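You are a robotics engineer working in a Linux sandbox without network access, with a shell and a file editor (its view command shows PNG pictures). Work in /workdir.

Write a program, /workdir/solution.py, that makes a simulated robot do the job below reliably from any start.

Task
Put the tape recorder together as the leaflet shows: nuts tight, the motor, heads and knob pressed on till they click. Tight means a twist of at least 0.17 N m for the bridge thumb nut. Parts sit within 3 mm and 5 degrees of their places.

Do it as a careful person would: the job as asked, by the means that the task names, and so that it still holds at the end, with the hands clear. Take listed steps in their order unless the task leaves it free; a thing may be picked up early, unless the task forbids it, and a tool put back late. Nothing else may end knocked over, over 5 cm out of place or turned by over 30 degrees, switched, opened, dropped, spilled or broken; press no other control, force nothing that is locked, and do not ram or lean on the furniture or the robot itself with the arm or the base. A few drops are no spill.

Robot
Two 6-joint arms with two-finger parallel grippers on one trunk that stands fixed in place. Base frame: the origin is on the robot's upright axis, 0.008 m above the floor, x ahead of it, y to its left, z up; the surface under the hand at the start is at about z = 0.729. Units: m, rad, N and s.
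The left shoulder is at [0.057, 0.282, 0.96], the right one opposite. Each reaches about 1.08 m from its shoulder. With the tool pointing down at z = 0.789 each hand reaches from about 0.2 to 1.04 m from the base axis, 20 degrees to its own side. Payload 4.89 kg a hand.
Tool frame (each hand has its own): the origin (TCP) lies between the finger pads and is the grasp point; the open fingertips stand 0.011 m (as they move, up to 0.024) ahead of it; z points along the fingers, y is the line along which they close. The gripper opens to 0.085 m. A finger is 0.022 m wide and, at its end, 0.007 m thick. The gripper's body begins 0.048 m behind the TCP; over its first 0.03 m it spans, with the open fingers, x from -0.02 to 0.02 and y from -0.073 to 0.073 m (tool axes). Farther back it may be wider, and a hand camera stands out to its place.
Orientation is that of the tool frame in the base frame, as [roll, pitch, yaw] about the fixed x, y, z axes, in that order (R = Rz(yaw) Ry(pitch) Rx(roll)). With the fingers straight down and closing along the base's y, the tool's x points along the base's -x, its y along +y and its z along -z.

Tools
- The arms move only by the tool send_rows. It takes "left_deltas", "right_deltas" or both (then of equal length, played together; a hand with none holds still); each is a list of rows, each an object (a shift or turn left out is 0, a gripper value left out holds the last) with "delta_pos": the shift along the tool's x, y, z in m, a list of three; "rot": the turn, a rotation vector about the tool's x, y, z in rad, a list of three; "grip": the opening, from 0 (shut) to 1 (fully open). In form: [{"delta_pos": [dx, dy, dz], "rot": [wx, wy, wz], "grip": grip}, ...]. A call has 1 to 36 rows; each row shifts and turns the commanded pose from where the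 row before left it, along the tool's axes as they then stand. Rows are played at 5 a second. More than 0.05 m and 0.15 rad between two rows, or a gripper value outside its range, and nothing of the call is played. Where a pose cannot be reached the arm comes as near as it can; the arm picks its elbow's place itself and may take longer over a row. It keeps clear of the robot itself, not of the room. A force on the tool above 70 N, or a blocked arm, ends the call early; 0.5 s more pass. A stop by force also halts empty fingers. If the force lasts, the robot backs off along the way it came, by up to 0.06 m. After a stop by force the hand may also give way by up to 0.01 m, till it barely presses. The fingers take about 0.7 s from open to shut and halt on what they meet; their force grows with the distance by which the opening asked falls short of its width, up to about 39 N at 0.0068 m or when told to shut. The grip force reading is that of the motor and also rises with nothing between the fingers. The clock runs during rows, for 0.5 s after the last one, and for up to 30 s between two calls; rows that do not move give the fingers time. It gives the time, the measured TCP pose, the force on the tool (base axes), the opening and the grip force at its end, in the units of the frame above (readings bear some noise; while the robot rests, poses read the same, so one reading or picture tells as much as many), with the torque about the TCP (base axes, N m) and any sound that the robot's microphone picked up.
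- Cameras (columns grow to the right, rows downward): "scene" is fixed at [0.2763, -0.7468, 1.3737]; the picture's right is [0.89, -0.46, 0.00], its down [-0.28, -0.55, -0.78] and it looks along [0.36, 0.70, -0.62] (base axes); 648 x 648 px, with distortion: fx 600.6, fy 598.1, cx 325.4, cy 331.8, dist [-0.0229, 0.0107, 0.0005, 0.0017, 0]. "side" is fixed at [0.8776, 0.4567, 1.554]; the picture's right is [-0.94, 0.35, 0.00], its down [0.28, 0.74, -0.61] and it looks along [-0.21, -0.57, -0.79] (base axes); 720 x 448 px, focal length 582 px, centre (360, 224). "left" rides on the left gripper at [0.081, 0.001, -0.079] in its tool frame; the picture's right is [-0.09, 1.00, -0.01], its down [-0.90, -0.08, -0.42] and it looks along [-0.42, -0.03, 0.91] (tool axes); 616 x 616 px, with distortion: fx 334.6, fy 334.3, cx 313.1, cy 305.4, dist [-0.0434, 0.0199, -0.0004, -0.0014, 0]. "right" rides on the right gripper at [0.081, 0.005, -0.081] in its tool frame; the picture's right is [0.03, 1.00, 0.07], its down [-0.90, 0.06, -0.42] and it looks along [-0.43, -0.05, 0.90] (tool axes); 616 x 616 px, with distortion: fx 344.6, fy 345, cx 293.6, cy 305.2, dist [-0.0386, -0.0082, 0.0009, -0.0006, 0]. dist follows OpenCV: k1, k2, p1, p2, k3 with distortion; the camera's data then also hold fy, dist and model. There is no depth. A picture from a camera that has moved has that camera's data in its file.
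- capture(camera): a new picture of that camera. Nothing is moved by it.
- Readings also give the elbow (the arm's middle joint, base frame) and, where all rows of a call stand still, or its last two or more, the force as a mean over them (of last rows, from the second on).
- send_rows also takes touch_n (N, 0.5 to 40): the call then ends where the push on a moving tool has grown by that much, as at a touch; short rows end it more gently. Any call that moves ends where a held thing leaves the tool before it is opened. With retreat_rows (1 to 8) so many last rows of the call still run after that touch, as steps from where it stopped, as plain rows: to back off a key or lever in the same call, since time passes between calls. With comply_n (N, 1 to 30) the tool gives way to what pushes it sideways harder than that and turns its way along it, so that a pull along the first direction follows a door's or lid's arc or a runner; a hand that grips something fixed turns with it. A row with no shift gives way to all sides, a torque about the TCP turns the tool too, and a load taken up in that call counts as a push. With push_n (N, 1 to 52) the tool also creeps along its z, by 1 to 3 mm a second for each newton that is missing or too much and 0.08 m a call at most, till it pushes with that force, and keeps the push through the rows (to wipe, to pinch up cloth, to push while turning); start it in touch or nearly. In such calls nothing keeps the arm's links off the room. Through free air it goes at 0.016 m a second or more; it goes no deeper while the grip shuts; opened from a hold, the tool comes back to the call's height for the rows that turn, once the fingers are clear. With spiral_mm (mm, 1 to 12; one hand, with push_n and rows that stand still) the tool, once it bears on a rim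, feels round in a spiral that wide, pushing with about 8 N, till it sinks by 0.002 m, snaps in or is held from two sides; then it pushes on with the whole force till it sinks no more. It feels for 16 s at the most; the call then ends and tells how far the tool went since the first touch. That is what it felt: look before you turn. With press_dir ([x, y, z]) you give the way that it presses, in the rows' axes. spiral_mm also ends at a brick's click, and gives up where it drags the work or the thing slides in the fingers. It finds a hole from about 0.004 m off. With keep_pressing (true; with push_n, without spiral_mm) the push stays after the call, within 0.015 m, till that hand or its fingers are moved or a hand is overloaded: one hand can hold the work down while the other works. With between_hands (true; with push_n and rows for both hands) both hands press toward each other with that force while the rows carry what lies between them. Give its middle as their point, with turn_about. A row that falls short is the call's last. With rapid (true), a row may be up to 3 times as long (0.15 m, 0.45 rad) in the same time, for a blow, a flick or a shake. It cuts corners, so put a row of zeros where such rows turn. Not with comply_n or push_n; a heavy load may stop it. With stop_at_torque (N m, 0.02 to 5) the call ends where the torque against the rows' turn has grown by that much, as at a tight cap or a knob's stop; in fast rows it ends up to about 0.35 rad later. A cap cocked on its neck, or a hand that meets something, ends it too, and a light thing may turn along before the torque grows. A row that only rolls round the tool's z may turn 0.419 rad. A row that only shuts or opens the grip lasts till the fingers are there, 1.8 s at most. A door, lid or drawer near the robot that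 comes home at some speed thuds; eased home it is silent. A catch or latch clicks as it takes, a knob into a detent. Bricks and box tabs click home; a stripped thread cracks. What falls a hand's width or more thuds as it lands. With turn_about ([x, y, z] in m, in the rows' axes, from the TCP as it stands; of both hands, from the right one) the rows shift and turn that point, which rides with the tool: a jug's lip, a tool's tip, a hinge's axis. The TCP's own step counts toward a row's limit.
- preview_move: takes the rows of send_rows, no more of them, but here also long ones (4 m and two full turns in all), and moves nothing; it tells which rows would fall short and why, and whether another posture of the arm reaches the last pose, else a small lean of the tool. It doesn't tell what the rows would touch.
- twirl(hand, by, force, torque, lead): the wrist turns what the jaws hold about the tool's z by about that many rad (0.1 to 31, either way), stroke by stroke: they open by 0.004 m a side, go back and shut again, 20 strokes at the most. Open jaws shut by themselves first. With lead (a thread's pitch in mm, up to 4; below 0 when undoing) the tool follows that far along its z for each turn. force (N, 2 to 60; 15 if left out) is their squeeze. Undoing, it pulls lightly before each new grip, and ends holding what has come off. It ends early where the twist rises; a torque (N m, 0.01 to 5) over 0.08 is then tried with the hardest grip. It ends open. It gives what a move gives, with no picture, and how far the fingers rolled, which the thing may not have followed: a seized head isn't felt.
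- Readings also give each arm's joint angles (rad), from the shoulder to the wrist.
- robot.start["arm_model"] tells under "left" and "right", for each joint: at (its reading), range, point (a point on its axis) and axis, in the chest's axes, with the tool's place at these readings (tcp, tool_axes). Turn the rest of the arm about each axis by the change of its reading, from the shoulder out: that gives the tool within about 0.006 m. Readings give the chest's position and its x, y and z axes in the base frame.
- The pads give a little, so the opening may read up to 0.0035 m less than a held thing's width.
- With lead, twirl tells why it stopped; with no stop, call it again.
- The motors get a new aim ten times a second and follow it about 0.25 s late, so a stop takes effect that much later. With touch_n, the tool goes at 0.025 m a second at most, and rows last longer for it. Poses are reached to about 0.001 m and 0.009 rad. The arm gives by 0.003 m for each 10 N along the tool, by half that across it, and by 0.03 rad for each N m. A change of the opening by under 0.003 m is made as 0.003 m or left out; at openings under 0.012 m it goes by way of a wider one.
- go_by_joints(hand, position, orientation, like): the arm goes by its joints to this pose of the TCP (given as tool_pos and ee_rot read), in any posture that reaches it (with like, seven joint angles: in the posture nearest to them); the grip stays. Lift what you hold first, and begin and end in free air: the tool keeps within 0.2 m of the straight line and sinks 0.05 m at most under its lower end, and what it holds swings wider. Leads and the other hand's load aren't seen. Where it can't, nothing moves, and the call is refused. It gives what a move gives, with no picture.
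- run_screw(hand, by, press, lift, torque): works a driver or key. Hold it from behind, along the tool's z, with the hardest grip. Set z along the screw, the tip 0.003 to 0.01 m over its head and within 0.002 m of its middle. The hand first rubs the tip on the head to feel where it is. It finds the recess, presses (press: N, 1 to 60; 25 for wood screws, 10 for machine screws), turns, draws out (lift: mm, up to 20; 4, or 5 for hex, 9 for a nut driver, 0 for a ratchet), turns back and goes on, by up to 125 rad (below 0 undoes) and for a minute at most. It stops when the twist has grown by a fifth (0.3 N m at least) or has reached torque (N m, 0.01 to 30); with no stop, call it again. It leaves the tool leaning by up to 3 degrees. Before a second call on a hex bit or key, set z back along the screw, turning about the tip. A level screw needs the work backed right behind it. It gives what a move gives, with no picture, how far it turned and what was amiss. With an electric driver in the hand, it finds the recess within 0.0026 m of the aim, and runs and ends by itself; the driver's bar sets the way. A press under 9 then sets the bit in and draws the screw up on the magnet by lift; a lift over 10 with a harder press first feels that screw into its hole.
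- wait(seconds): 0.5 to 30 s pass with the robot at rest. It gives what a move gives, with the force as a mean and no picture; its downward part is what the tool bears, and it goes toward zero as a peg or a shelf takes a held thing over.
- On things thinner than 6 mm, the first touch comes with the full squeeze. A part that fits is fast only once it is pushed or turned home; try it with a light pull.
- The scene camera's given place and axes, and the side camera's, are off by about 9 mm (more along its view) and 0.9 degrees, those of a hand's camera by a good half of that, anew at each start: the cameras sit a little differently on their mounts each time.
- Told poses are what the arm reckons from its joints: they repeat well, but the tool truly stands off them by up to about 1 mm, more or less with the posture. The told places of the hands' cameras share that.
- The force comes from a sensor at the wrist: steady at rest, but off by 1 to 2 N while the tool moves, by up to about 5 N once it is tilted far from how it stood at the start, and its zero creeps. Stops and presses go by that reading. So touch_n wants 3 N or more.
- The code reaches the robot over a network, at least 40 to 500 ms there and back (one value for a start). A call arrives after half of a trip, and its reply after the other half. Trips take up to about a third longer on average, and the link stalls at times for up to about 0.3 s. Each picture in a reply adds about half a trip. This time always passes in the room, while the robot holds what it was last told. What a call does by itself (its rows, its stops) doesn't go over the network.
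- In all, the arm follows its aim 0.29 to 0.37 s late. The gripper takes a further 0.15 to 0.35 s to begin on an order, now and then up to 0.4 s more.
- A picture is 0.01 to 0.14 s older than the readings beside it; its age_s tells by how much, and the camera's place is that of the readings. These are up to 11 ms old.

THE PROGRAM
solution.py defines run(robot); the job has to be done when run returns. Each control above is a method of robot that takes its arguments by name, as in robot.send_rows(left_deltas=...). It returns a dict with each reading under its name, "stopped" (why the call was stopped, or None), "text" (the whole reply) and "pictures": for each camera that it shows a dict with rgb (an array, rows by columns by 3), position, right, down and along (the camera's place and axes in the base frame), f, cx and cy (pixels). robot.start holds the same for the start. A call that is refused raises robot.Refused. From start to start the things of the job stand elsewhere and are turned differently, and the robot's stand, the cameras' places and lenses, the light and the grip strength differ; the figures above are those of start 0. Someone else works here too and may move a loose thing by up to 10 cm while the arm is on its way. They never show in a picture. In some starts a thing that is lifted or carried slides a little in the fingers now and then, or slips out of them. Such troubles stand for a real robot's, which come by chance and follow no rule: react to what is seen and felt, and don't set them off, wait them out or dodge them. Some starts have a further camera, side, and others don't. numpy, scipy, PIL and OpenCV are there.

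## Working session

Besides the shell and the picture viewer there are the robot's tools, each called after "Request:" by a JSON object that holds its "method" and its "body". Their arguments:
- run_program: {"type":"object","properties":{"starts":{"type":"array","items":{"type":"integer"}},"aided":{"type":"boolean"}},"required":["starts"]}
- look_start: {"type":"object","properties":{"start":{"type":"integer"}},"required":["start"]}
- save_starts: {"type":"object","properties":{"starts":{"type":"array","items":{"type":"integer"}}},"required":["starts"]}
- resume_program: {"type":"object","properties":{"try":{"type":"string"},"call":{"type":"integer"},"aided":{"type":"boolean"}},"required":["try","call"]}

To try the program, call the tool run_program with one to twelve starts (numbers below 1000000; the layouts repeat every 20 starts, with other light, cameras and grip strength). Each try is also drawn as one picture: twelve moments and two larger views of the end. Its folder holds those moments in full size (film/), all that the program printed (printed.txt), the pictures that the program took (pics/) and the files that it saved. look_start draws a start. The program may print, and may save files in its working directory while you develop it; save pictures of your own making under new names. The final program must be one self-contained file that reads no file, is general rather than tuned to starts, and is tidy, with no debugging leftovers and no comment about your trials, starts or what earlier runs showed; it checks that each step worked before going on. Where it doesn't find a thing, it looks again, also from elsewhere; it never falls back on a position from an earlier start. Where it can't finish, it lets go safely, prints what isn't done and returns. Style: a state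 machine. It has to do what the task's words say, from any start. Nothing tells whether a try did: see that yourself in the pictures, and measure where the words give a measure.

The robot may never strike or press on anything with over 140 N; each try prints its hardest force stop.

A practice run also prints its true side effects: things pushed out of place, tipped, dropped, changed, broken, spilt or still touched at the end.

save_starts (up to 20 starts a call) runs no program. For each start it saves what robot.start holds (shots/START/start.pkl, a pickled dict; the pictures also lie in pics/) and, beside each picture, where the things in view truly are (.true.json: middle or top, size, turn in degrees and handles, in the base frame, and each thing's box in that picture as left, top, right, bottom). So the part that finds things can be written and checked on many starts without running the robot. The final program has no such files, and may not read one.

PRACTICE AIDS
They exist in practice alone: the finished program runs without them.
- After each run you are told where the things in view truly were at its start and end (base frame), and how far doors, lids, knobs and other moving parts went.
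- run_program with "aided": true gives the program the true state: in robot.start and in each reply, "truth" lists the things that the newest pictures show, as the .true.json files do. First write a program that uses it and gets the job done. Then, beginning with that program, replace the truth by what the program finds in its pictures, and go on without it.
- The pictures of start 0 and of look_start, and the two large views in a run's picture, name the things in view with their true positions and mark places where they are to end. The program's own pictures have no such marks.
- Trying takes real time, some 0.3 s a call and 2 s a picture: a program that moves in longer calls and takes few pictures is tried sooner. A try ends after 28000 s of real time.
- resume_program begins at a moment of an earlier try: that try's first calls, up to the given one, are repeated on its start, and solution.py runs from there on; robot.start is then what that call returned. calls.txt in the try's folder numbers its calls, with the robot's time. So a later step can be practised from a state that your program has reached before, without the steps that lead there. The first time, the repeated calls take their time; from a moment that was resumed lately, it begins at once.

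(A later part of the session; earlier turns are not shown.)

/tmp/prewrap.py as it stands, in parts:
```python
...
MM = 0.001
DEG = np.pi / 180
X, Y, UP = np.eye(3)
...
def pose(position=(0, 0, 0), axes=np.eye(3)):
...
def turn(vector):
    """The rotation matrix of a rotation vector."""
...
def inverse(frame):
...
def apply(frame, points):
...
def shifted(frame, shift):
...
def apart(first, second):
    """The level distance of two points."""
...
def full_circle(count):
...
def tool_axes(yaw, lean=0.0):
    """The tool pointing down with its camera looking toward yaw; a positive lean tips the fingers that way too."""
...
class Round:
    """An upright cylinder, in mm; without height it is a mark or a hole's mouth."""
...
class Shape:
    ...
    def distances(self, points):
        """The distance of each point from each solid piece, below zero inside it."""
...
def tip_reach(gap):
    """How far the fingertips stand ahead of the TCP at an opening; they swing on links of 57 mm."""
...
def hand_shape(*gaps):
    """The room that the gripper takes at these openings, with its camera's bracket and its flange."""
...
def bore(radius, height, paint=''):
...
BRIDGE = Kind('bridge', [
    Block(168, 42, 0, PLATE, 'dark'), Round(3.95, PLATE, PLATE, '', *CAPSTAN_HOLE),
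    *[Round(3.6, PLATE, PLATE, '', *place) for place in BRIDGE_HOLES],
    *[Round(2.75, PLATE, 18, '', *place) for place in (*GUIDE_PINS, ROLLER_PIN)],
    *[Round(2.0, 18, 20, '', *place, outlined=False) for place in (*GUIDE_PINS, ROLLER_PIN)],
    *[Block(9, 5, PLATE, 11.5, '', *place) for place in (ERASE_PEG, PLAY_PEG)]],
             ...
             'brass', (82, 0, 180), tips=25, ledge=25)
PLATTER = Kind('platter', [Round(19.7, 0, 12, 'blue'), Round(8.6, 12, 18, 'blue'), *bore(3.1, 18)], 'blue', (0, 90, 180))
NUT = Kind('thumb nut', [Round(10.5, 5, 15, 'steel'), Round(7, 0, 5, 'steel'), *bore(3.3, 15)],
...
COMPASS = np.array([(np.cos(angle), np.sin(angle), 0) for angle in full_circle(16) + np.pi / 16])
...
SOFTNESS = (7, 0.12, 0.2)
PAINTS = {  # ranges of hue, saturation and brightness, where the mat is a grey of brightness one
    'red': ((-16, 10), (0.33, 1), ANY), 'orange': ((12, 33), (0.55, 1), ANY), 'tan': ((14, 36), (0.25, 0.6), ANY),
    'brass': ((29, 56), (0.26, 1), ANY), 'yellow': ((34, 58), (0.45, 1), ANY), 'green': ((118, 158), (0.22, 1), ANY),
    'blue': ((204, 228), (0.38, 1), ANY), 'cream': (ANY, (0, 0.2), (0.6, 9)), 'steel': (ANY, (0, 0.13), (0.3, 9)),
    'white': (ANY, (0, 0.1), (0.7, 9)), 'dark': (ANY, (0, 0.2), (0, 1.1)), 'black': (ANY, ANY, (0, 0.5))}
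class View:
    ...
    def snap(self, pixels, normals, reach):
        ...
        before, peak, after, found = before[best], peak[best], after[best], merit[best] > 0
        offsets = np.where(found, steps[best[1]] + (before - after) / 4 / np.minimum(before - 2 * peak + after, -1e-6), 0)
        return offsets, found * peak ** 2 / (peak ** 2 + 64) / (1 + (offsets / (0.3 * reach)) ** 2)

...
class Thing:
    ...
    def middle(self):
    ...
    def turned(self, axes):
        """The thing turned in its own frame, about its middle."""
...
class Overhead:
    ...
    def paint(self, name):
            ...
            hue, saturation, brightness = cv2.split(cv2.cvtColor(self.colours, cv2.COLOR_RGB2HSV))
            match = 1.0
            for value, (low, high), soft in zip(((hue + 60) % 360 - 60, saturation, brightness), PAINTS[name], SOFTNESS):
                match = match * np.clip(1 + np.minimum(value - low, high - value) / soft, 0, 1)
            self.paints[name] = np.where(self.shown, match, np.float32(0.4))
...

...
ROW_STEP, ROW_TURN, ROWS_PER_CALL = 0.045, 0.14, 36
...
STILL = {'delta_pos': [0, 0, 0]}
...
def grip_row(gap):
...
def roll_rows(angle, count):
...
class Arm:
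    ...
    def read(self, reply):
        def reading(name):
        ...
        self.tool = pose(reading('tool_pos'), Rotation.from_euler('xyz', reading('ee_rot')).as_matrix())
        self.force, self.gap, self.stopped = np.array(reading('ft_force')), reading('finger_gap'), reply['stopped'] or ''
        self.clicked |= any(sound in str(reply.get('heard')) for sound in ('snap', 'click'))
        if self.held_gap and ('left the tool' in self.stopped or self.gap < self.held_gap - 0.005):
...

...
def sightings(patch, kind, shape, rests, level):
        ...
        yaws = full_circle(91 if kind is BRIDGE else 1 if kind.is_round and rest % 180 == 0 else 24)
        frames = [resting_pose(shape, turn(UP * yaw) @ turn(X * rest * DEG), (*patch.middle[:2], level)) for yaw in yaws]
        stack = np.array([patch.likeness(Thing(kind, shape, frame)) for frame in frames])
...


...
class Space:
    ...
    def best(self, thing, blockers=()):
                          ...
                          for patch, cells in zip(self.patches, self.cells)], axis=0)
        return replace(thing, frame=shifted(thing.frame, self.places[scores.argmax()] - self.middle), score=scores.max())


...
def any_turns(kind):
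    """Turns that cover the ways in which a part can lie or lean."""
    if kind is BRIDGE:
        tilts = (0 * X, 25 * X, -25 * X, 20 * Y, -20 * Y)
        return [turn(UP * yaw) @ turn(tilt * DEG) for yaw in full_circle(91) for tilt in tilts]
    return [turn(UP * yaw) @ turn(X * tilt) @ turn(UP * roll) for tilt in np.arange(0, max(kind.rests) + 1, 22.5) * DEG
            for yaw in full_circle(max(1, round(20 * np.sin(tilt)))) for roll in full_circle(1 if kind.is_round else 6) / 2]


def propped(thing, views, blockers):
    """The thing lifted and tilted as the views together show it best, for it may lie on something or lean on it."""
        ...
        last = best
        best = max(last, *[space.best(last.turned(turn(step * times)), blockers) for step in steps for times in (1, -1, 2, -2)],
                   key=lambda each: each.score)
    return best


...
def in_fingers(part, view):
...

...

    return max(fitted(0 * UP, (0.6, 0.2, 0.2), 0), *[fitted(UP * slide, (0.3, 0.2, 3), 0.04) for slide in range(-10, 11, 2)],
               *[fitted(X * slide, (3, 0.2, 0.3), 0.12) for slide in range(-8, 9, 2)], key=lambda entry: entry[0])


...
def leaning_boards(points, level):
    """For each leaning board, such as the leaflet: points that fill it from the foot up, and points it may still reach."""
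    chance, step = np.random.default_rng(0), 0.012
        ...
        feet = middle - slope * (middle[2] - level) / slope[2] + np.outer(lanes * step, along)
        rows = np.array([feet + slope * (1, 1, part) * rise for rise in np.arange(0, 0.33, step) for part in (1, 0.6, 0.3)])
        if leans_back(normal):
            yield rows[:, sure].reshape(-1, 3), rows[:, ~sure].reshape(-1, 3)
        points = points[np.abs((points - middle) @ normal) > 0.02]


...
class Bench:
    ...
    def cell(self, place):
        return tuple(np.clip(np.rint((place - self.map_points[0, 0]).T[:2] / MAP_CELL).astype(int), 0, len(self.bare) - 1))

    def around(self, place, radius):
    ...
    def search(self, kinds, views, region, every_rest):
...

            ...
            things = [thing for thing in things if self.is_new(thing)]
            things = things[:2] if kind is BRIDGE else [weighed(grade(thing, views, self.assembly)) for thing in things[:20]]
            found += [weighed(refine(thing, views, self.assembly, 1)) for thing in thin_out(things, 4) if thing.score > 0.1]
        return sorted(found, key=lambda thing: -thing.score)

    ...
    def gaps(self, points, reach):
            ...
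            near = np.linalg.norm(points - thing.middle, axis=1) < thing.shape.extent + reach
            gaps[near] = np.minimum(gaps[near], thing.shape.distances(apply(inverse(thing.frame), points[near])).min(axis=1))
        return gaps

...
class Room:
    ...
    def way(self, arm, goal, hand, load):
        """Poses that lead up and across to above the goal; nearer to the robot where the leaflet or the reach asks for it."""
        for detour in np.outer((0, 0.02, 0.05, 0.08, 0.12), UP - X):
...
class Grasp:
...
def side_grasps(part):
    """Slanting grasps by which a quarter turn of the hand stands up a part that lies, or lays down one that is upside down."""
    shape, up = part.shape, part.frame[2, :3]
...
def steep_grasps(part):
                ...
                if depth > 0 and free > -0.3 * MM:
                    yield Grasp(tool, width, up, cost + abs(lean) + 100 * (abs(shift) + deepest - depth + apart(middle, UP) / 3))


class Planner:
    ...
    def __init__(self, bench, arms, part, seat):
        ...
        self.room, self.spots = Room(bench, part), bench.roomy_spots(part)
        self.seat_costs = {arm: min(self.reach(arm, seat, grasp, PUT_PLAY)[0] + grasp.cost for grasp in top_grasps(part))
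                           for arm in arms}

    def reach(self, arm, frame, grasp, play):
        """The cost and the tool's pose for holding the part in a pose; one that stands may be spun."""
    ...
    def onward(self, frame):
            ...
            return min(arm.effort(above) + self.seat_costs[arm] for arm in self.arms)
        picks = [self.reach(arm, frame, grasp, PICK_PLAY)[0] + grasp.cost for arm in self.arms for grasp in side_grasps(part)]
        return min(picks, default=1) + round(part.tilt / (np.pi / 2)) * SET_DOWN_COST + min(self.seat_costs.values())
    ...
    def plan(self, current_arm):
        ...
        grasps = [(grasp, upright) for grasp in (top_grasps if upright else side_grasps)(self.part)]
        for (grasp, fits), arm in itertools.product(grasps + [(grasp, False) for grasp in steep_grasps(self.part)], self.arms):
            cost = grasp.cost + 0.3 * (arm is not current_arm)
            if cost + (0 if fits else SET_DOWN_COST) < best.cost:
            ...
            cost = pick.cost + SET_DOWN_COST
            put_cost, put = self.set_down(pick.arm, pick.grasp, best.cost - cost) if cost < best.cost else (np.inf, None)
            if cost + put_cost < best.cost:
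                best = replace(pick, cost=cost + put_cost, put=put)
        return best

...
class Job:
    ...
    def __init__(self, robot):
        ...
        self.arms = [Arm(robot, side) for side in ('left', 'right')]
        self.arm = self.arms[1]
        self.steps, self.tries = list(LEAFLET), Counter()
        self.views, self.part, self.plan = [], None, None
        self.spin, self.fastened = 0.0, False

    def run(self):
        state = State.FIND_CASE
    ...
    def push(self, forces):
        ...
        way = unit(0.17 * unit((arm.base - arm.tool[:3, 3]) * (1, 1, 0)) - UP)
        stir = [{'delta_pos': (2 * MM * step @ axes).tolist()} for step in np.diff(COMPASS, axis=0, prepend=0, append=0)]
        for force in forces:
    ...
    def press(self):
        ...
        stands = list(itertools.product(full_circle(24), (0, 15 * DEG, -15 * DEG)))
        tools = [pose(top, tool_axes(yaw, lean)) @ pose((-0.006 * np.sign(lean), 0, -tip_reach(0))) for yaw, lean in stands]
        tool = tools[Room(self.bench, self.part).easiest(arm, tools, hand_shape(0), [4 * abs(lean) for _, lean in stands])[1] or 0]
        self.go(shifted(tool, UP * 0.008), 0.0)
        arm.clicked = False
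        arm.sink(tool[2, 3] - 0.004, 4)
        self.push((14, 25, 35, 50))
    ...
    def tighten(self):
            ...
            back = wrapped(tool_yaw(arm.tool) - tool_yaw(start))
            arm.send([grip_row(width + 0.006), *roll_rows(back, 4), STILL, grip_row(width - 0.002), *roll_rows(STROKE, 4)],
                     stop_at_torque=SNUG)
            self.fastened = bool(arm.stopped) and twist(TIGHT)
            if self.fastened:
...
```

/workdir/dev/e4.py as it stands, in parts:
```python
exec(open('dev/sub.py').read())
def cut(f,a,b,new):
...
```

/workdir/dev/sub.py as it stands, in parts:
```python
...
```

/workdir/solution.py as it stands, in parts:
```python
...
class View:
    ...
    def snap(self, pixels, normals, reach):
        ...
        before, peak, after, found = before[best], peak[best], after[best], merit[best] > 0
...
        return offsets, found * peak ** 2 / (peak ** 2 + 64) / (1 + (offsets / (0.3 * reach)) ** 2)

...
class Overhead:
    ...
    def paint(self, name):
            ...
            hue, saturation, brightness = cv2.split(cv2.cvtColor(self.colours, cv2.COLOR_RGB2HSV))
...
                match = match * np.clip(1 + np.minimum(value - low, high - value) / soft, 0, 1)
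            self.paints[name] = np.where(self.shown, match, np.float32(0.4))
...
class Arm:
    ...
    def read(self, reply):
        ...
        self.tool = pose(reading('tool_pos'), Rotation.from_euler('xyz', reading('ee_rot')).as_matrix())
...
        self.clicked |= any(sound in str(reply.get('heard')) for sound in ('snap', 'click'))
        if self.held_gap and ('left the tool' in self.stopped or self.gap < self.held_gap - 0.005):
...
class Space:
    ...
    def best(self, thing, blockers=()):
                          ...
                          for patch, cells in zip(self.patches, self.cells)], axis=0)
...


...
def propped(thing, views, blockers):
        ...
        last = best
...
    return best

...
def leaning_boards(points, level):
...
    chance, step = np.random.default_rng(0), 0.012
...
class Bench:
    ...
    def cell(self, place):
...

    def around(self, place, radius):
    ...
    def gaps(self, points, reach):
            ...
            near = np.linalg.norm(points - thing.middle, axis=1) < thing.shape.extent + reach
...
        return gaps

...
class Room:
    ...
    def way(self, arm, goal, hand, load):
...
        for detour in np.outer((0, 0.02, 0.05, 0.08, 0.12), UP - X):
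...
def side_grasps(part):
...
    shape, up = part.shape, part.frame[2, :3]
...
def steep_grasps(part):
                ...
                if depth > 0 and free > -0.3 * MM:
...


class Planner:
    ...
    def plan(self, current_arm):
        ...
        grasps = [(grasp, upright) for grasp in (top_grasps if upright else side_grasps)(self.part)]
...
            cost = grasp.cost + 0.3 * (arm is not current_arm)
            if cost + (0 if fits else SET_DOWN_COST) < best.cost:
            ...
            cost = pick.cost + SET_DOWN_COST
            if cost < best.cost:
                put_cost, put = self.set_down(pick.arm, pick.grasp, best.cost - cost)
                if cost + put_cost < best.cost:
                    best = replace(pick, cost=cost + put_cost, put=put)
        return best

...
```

```bash
cd /workdir && cp -r parts /tmp/parts_prewrap && python build.py final && cp solution.py /tmp/prewrap.py && cat > /tmp/wrap.py <<'EOF'
exec(open('dev/sub.py').read())
def br(f, head, tail, indent):
    sub(f, head + ' ' + tail, head + '\n' + ' ' * indent + tail)
br('25', "Round(8.6, 12, 18, 'blue'), *bore(3.1, 18)],", "'blue', (0, 90, 180))", 15)
sub('30', """        offsets = np.where(found, steps[best[1]] + (before - after) / 4 / np.minimum(before - 2 * peak + after, -1e-6), 0)
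""", """        bend = np.minimum(before - 2 * peak + after, -1e-6)
        offsets = np.where(found, steps[best[1]] + (before - after) / 4 / bend, 0)
""")
sub('30', """            match = 1.0
            for value, (low, high), soft in zip(((hue + 60) % 360 - 60, saturation, brightness), PAINTS[name], SOFTNESS):
""", """            hue, match = (hue + 60) % 360 - 60, 1.0
            for value, (low, high), soft in zip((hue, saturation, brightness), PAINTS[name], SOFTNESS):
""")
sub('40', """        self.force, self.gap, self.stopped = np.array(reading('ft_force')), reading('finger_gap'), reply['stopped'] or ''
""", """        self.force, self.gap = np.array(reading('ft_force')), reading('finger_gap')
        self.stopped = reply['stopped'] or ''
""")
br('45', "(*patch.middle[:2], level))", "for yaw in yaws]", 18)
sub('45', """        return replace(thing, frame=shifted(thing.frame, self.places[scores.argmax()] - self.middle), score=scores.max())
""", """        shift = self.places[scores.argmax()] - self.middle
        return replace(thing, frame=shifted(thing.frame, shift), score=scores.max())
""")
sub('45', """    return [turn(UP * yaw) @ turn(X * tilt) @ turn(UP * roll) for tilt in np.arange(0, max(kind.rests) + 1, 22.5) * DEG
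            for yaw in full_circle(max(1, round(20 * np.sin(tilt)))) for roll in full_circle(1 if kind.is_round else 6) / 2]
""", """    return [turn(UP * yaw) @ turn(X * tilt) @ turn(UP * roll)
            for tilt in np.arange(0, max(kind.rests) + 1, 22.5) * DEG
            for yaw in full_circle(max(1, round(20 * np.sin(tilt))))
            for roll in full_circle(1 if kind.is_round else 6) / 2]
""")
sub('45', """        best = max(last, *[space.best(last.turned(turn(step * times)), blockers) for step in steps for times in (1, -1, 2, -2)],
                   key=lambda each: each.score)
""", """        tilted = [last.turned(turn(step * times)) for step in steps for times in (1, -1, 2, -2)]
        best = max(last, *[space.best(each, blockers) for each in tilted], key=lambda each: each.score)
""")
sub('45', """    return max(fitted(0 * UP, (0.6, 0.2, 0.2), 0), *[fitted(UP * slide, (0.3, 0.2, 3), 0.04) for slide in range(-10, 11, 2)],
""", """    return max(fitted(0 * UP, (0.6, 0.2, 0.2), 0),
               *[fitted(UP * slide, (0.3, 0.2, 3), 0.04) for slide in range(-10, 11, 2)],
""")
sub('45', '"""For each leaning board, such as the leaflet: points that fill it from the foot up, and points it may still reach."""',
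          '"""For each leaning board, such as the leaflet: points that fill it from its foot up, and ones it may reach."""')
sub('45', """        rows = np.array([feet + slope * (1, 1, part) * rise for rise in np.arange(0, 0.33, step) for part in (1, 0.6, 0.3)])
""", """        rows = np.array([feet + slope * (1, 1, part) * rise
                         for rise in np.arange(0, 0.33, step) for part in (1, 0.6, 0.3)])
""")
sub('50', """        return tuple(np.clip(np.rint((place - self.map_points[0, 0]).T[:2] / MAP_CELL).astype(int), 0, len(self.bare) - 1))
""", """        cells = np.rint((place - self.map_points[0, 0]).T[:2] / MAP_CELL).astype(int)
        return tuple(np.clip(cells, 0, len(self.bare) - 1))
""")
sub('50', """            things = things[:2] if kind is BRIDGE else [weighed(grade(thing, views, self.assembly)) for thing in things[:20]]
            found += [weighed(refine(thing, views, self.assembly, 1)) for thing in thin_out(things, 4) if thing.score > 0.1]
""", """            if kind is BRIDGE:
                things = things[:2]
            else:
                things = [weighed(grade(thing, views, self.assembly)) for thing in things[:20]]
            found += [weighed(refine(thing, views, self.assembly, 1))
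                      for thing in thin_out(things, 4) if thing.score > 0.1]
""")
sub('50', """            gaps[near] = np.minimum(gaps[near], thing.shape.distances(apply(inverse(thing.frame), points[near])).min(axis=1))
""", """            distances = thing.shape.distances(apply(inverse(thing.frame), points[near]))
            gaps[near] = np.minimum(gaps[near], distances.min(axis=1))
""")
sub('60', '"""Poses that lead up and across to above the goal; nearer to the robot where the leaflet or the reach asks for it."""',
          '"""Poses that lead up and across to above the goal, drawn in where the leaflet or the reach asks for it."""')
sub('60', '"""Slanting grasps by which a quarter turn of the hand stands up a part that lies, or lays down one that is upside down."""',
          '"""Slanting grasps by which a quarter turn of the hand stands a lying part up, or lays an upturned one down."""')
sub('60', """                    yield Grasp(tool, width, up, cost + abs(lean) + 100 * (abs(shift) + deepest - depth + apart(middle, UP) / 3))
""", """                    off_middle = abs(shift) + deepest - depth + apart(middle, UP) / 3
                    yield Grasp(tool, width, up, cost + abs(lean) + 100 * off_middle)
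""")
sub('60', """        self.seat_costs = {arm: min(self.reach(arm, seat, grasp, PUT_PLAY)[0] + grasp.cost for grasp in top_grasps(part))
                           for arm in arms}
""", """        self.seat_costs = {
            arm: min(self.reach(arm, seat, grasp, PUT_PLAY)[0] + grasp.cost for grasp in top_grasps(part))
            for arm in arms}
""")
br('60', "picks = [self.reach(arm, frame, grasp, PICK_PLAY)[0] + grasp.cost", "for arm in self.arms for grasp in side_grasps(part)]", 17)
sub('60', """        for (grasp, fits), arm in itertools.product(grasps + [(grasp, False) for grasp in steep_grasps(self.part)], self.arms):
""", """        grasps += [(grasp, False) for grasp in steep_grasps(self.part)]
        for (grasp, fits), arm in itertools.product(grasps, self.arms):
""")
sub('60', """            put_cost, put = self.set_down(pick.arm, pick.grasp, best.cost - cost) if cost < best.cost else (np.inf, None)
            if cost + put_cost < best.cost:
                best = replace(pick, cost=cost + put_cost, put=put)
""", """            if cost < best.cost:
                put_cost, put = self.set_down(pick.arm, pick.grasp, best.cost - cost)
                if cost + put_cost < best.cost:
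                    best = replace(pick, cost=cost + put_cost, put=put)
""")
sub('70', """        arm = self.arm
        way = Room(self.bench, self.load and self.part).way(arm, goal, hand_shape(round(max(arm.gap, gap or 0), 2)), self.load)
        if not (arm.move(way[0], step=CARRY_STEP) and arm.move(*way[1:], step=CARRY_STEP if self.load else ROW_STEP, gap=gap)
""", """        arm = self.arm
        hand = hand_shape(round(max(arm.gap, gap or 0), 2))
        way = Room(self.bench, self.load and self.part).way(arm, goal, hand, self.load)
        if not (arm.move(way[0], step=CARRY_STEP)
                and arm.move(*way[1:], step=CARRY_STEP if self.load else ROW_STEP, gap=gap)
""")
br('70', "stir = [{'delta_pos': (2 * MM * step @ axes).tolist()}", "for step in np.diff(COMPASS", 16)
sub('70', """        tools = [pose(top, tool_axes(yaw, lean)) @ pose((-0.006 * np.sign(lean), 0, -tip_reach(0))) for yaw, lean in stands]
        tool = tools[Room(self.bench, self.part).easiest(arm, tools, hand_shape(0), [4 * abs(lean) for _, lean in stands])[1] or 0]
""", """        tools = [pose(top, tool_axes(yaw, lean)) @ pose((-0.006 * np.sign(lean), 0, -tip_reach(0)))
                 for yaw, lean in stands]
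        costs = [4 * abs(lean) for _, lean in stands]
        tool = tools[Room(self.bench, self.part).easiest(arm, tools, hand_shape(0), costs)[1] or 0]
""")
sub('70', """            arm.send([grip_row(width + 0.006), *roll_rows(back, 4), STILL, grip_row(width - 0.002), *roll_rows(STROKE, 4)],
                     stop_at_torque=SNUG)
""", """            arm.send([grip_row(width + 0.006), *roll_rows(back, 4), STILL,
                      grip_row(width - 0.002), *roll_rows(STROKE, 4)], stop_at_torque=SNUG)
""")
EOF
python /tmp/wrap.py && awk 'length>120{print FILENAME":"FNR": "$0}' parts/*.py; python build.py final && python - <<'EOF'
import ast,difflib
a=ast.unparse(ast.parse(open('/tmp/prewrap.py').read())).splitlines();b=ast.unparse(ast.parse(open('/workdir/solution.py').read())).splitlines()
for l in difflib.unified_diff(a,b,lineterm='',n=0):
    if not l.startswith('@@'): print(l[:190])
EOF
```

```text
2034 lines
parts/70_job.py:244:         bench.seek(lost.kind, self.views, bench.around(lost.middle, 0.14) & (distance_from(bench.mat) < 0.1), lost.middle)
2059 lines
--- 
+++ 
-        offsets = np.where(found, steps[best[1]] + (before - after) / 4 / np.minimum(before - 2 * peak + after, -1e-06), 0)
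+        bend = np.minimum(before - 2 * peak + after, -1e-06)
+        offsets = np.where(found, steps[best[1]] + (before - after) / 4 / bend, 0)
-            match = 1.0
-            for value, (low, high), soft in zip(((hue + 60) % 360 - 60, saturation, brightness), PAINTS[name], SOFTNESS):
+            hue, match = ((hue + 60) % 360 - 60, 1.0)
+            for value, (low, high), soft in zip((hue, saturation, brightness), PAINTS[name], SOFTNESS):
-        self.force, self.gap, self.stopped = (np.array(reading('ft_force')), reading('finger_gap'), reply['stopped'] or '')
+        self.force, self.gap = (np.array(reading('ft_force')), reading('finger_gap'))
+        self.stopped = reply['stopped'] or ''
-        return replace(thing, frame=shifted(thing.frame, self.places[scores.argmax()] - self.middle), score=scores.max())
+        shift = self.places[scores.argmax()] - self.middle
+        return replace(thing, frame=shifted(thing.frame, shift), score=scores.max())
-        best = max(last, *[space.best(last.turned(turn(step * times)), blockers) for step in steps for times in (1, -1, 2, -2)], key=lambda each: each.score)
+        tilted = [last.turned(turn(step * times)) for step in steps for times in (1, -1, 2, -2)]
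+        best = max(last, *[space.best(each, blockers) for each in tilted], key=lambda each: each.score)
-    """For each leaning board, such as the leaflet: points that fill it from the foot up, and points it may still reach."""
+    """For each leaning board, such as the leaflet: points that fill it from its foot up, and ones it may reach."""
-        return tuple(np.clip(np.rint((place - self.map_points[0, 0]).T[:2] / MAP_CELL).astype(int), 0, len(self.bare) - 1))
+        cells = np.rint((place - self.map_points[0, 0]).T[:2] / MAP_CELL).astype(int)
+        return tuple(np.clip(cells, 0, len(self.bare) - 1))
-            things = things[:2] if kind is BRIDGE else [weighed(grade(thing, views, self.assembly)) for thing in things[:20]]
+            if kind is BRIDGE:
+                things = things[:2]
+            else:
+                things = [weighed(grade(thing, views, self.assembly)) for thing in things[:20]]
-            gaps[near] = np.minimum(gaps[near], thing.shape.distances(apply(inverse(thing.frame), points[near])).min(axis=1))
+            distances = thing.shape.distances(apply(inverse(thing.frame), points[near]))
+            gaps[near] = np.minimum(gaps[near], distances.min(axis=1))
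-        """Poses that lead up and across to above the goal; nearer to the robot where the leaflet or the reach asks for it."""
+        """Poses that lead up and across to above the goal, drawn in where the leaflet or the reach asks for it."""
-    """Slanting grasps by which a quarter turn of the hand stands up a part that lies, or lays down one that is upside down."""
+    """Slanting grasps by which a quarter turn of the hand stands a lying part up, or lays an upturned one down."""
-                    yield Grasp(tool, width, up, cost + abs(lean) + 100 * (abs(shift) + deepest - depth + apart(middle, UP) / 3))
+                    off_middle = abs(shift) + deepest - depth + apart(middle, UP) / 3
+                    yield Grasp(tool, width, up, cost + abs(lean) + 100 * off_middle)
-        for (grasp, fits), arm in itertools.product(grasps + [(grasp, False) for grasp in steep_grasps(self.part)], self.arms):
+        grasps += [(grasp, False) for grasp in steep_grasps(self.part)]
+        for (grasp, fits), arm in itertools.product(grasps, self.arms):
-            put_cost, put = self.set_down(pick.arm, pick.grasp, best.cost - cost) if cost < best.cost else (np.inf, None)
-            if cost + put_cost < best.cost:
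-                best = replace(pick, cost=cost + put_cost, put=put)
+            if cost < best.cost:
+                put_cost, put = self.set_down(pick.arm, pick.grasp, best.cost - cost)
+                if cost + put_cost < best.cost:
+                    best = replace(pick, cost=cost + put_cost, put=put)
-        way = Room(self.bench, self.load and self.part).way(arm, goal, hand_shape(round(max(arm.gap, gap or 0), 2)), self.load)
+        hand = hand_shape(round(max(arm.gap, gap or 0), 2))
+        way = Room(self.bench, self.load and self.part).way(arm, goal, hand, self.load)
-        tool = tools[Room(self.bench, self.part).easiest(arm, tools, hand_shape(0), [4 * abs(lean) for _, lean in stands])[1] or 0]
+        costs = [4 * abs(lean) for _, lean in stands]
+        tool = tools[Room(self.bench, self.part).easiest(arm, tools, hand_shape(0), costs)[1] or 0]
```

```bash
cd /workdir && python - <<'EOF'
exec(open('dev/sub.py').read())
sub('70', """        bench.seek(lost.kind, self.views, bench.around(lost.middle, 0.14) & (distance_from(bench.mat) < 0.1), lost.middle)
""", """        region = bench.around(lost.middle, 0.14) & (distance_from(bench.mat) < 0.1)
        bench.seek(lost.kind, self.views, region, lost.middle)
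""")
EOF
awk 'length>120{print FILENAME":"FNR": "$0}' parts/*.py; python build.py final && cp solution.py /tmp/final_A.py && python -c "import solution" && grep -n "open(\|pickle\|truth\|print(" solution.py
```

```text
2060 lines
2051:            print('Not fitted:', ', '.join(step.kind.name for step in self.steps))
```

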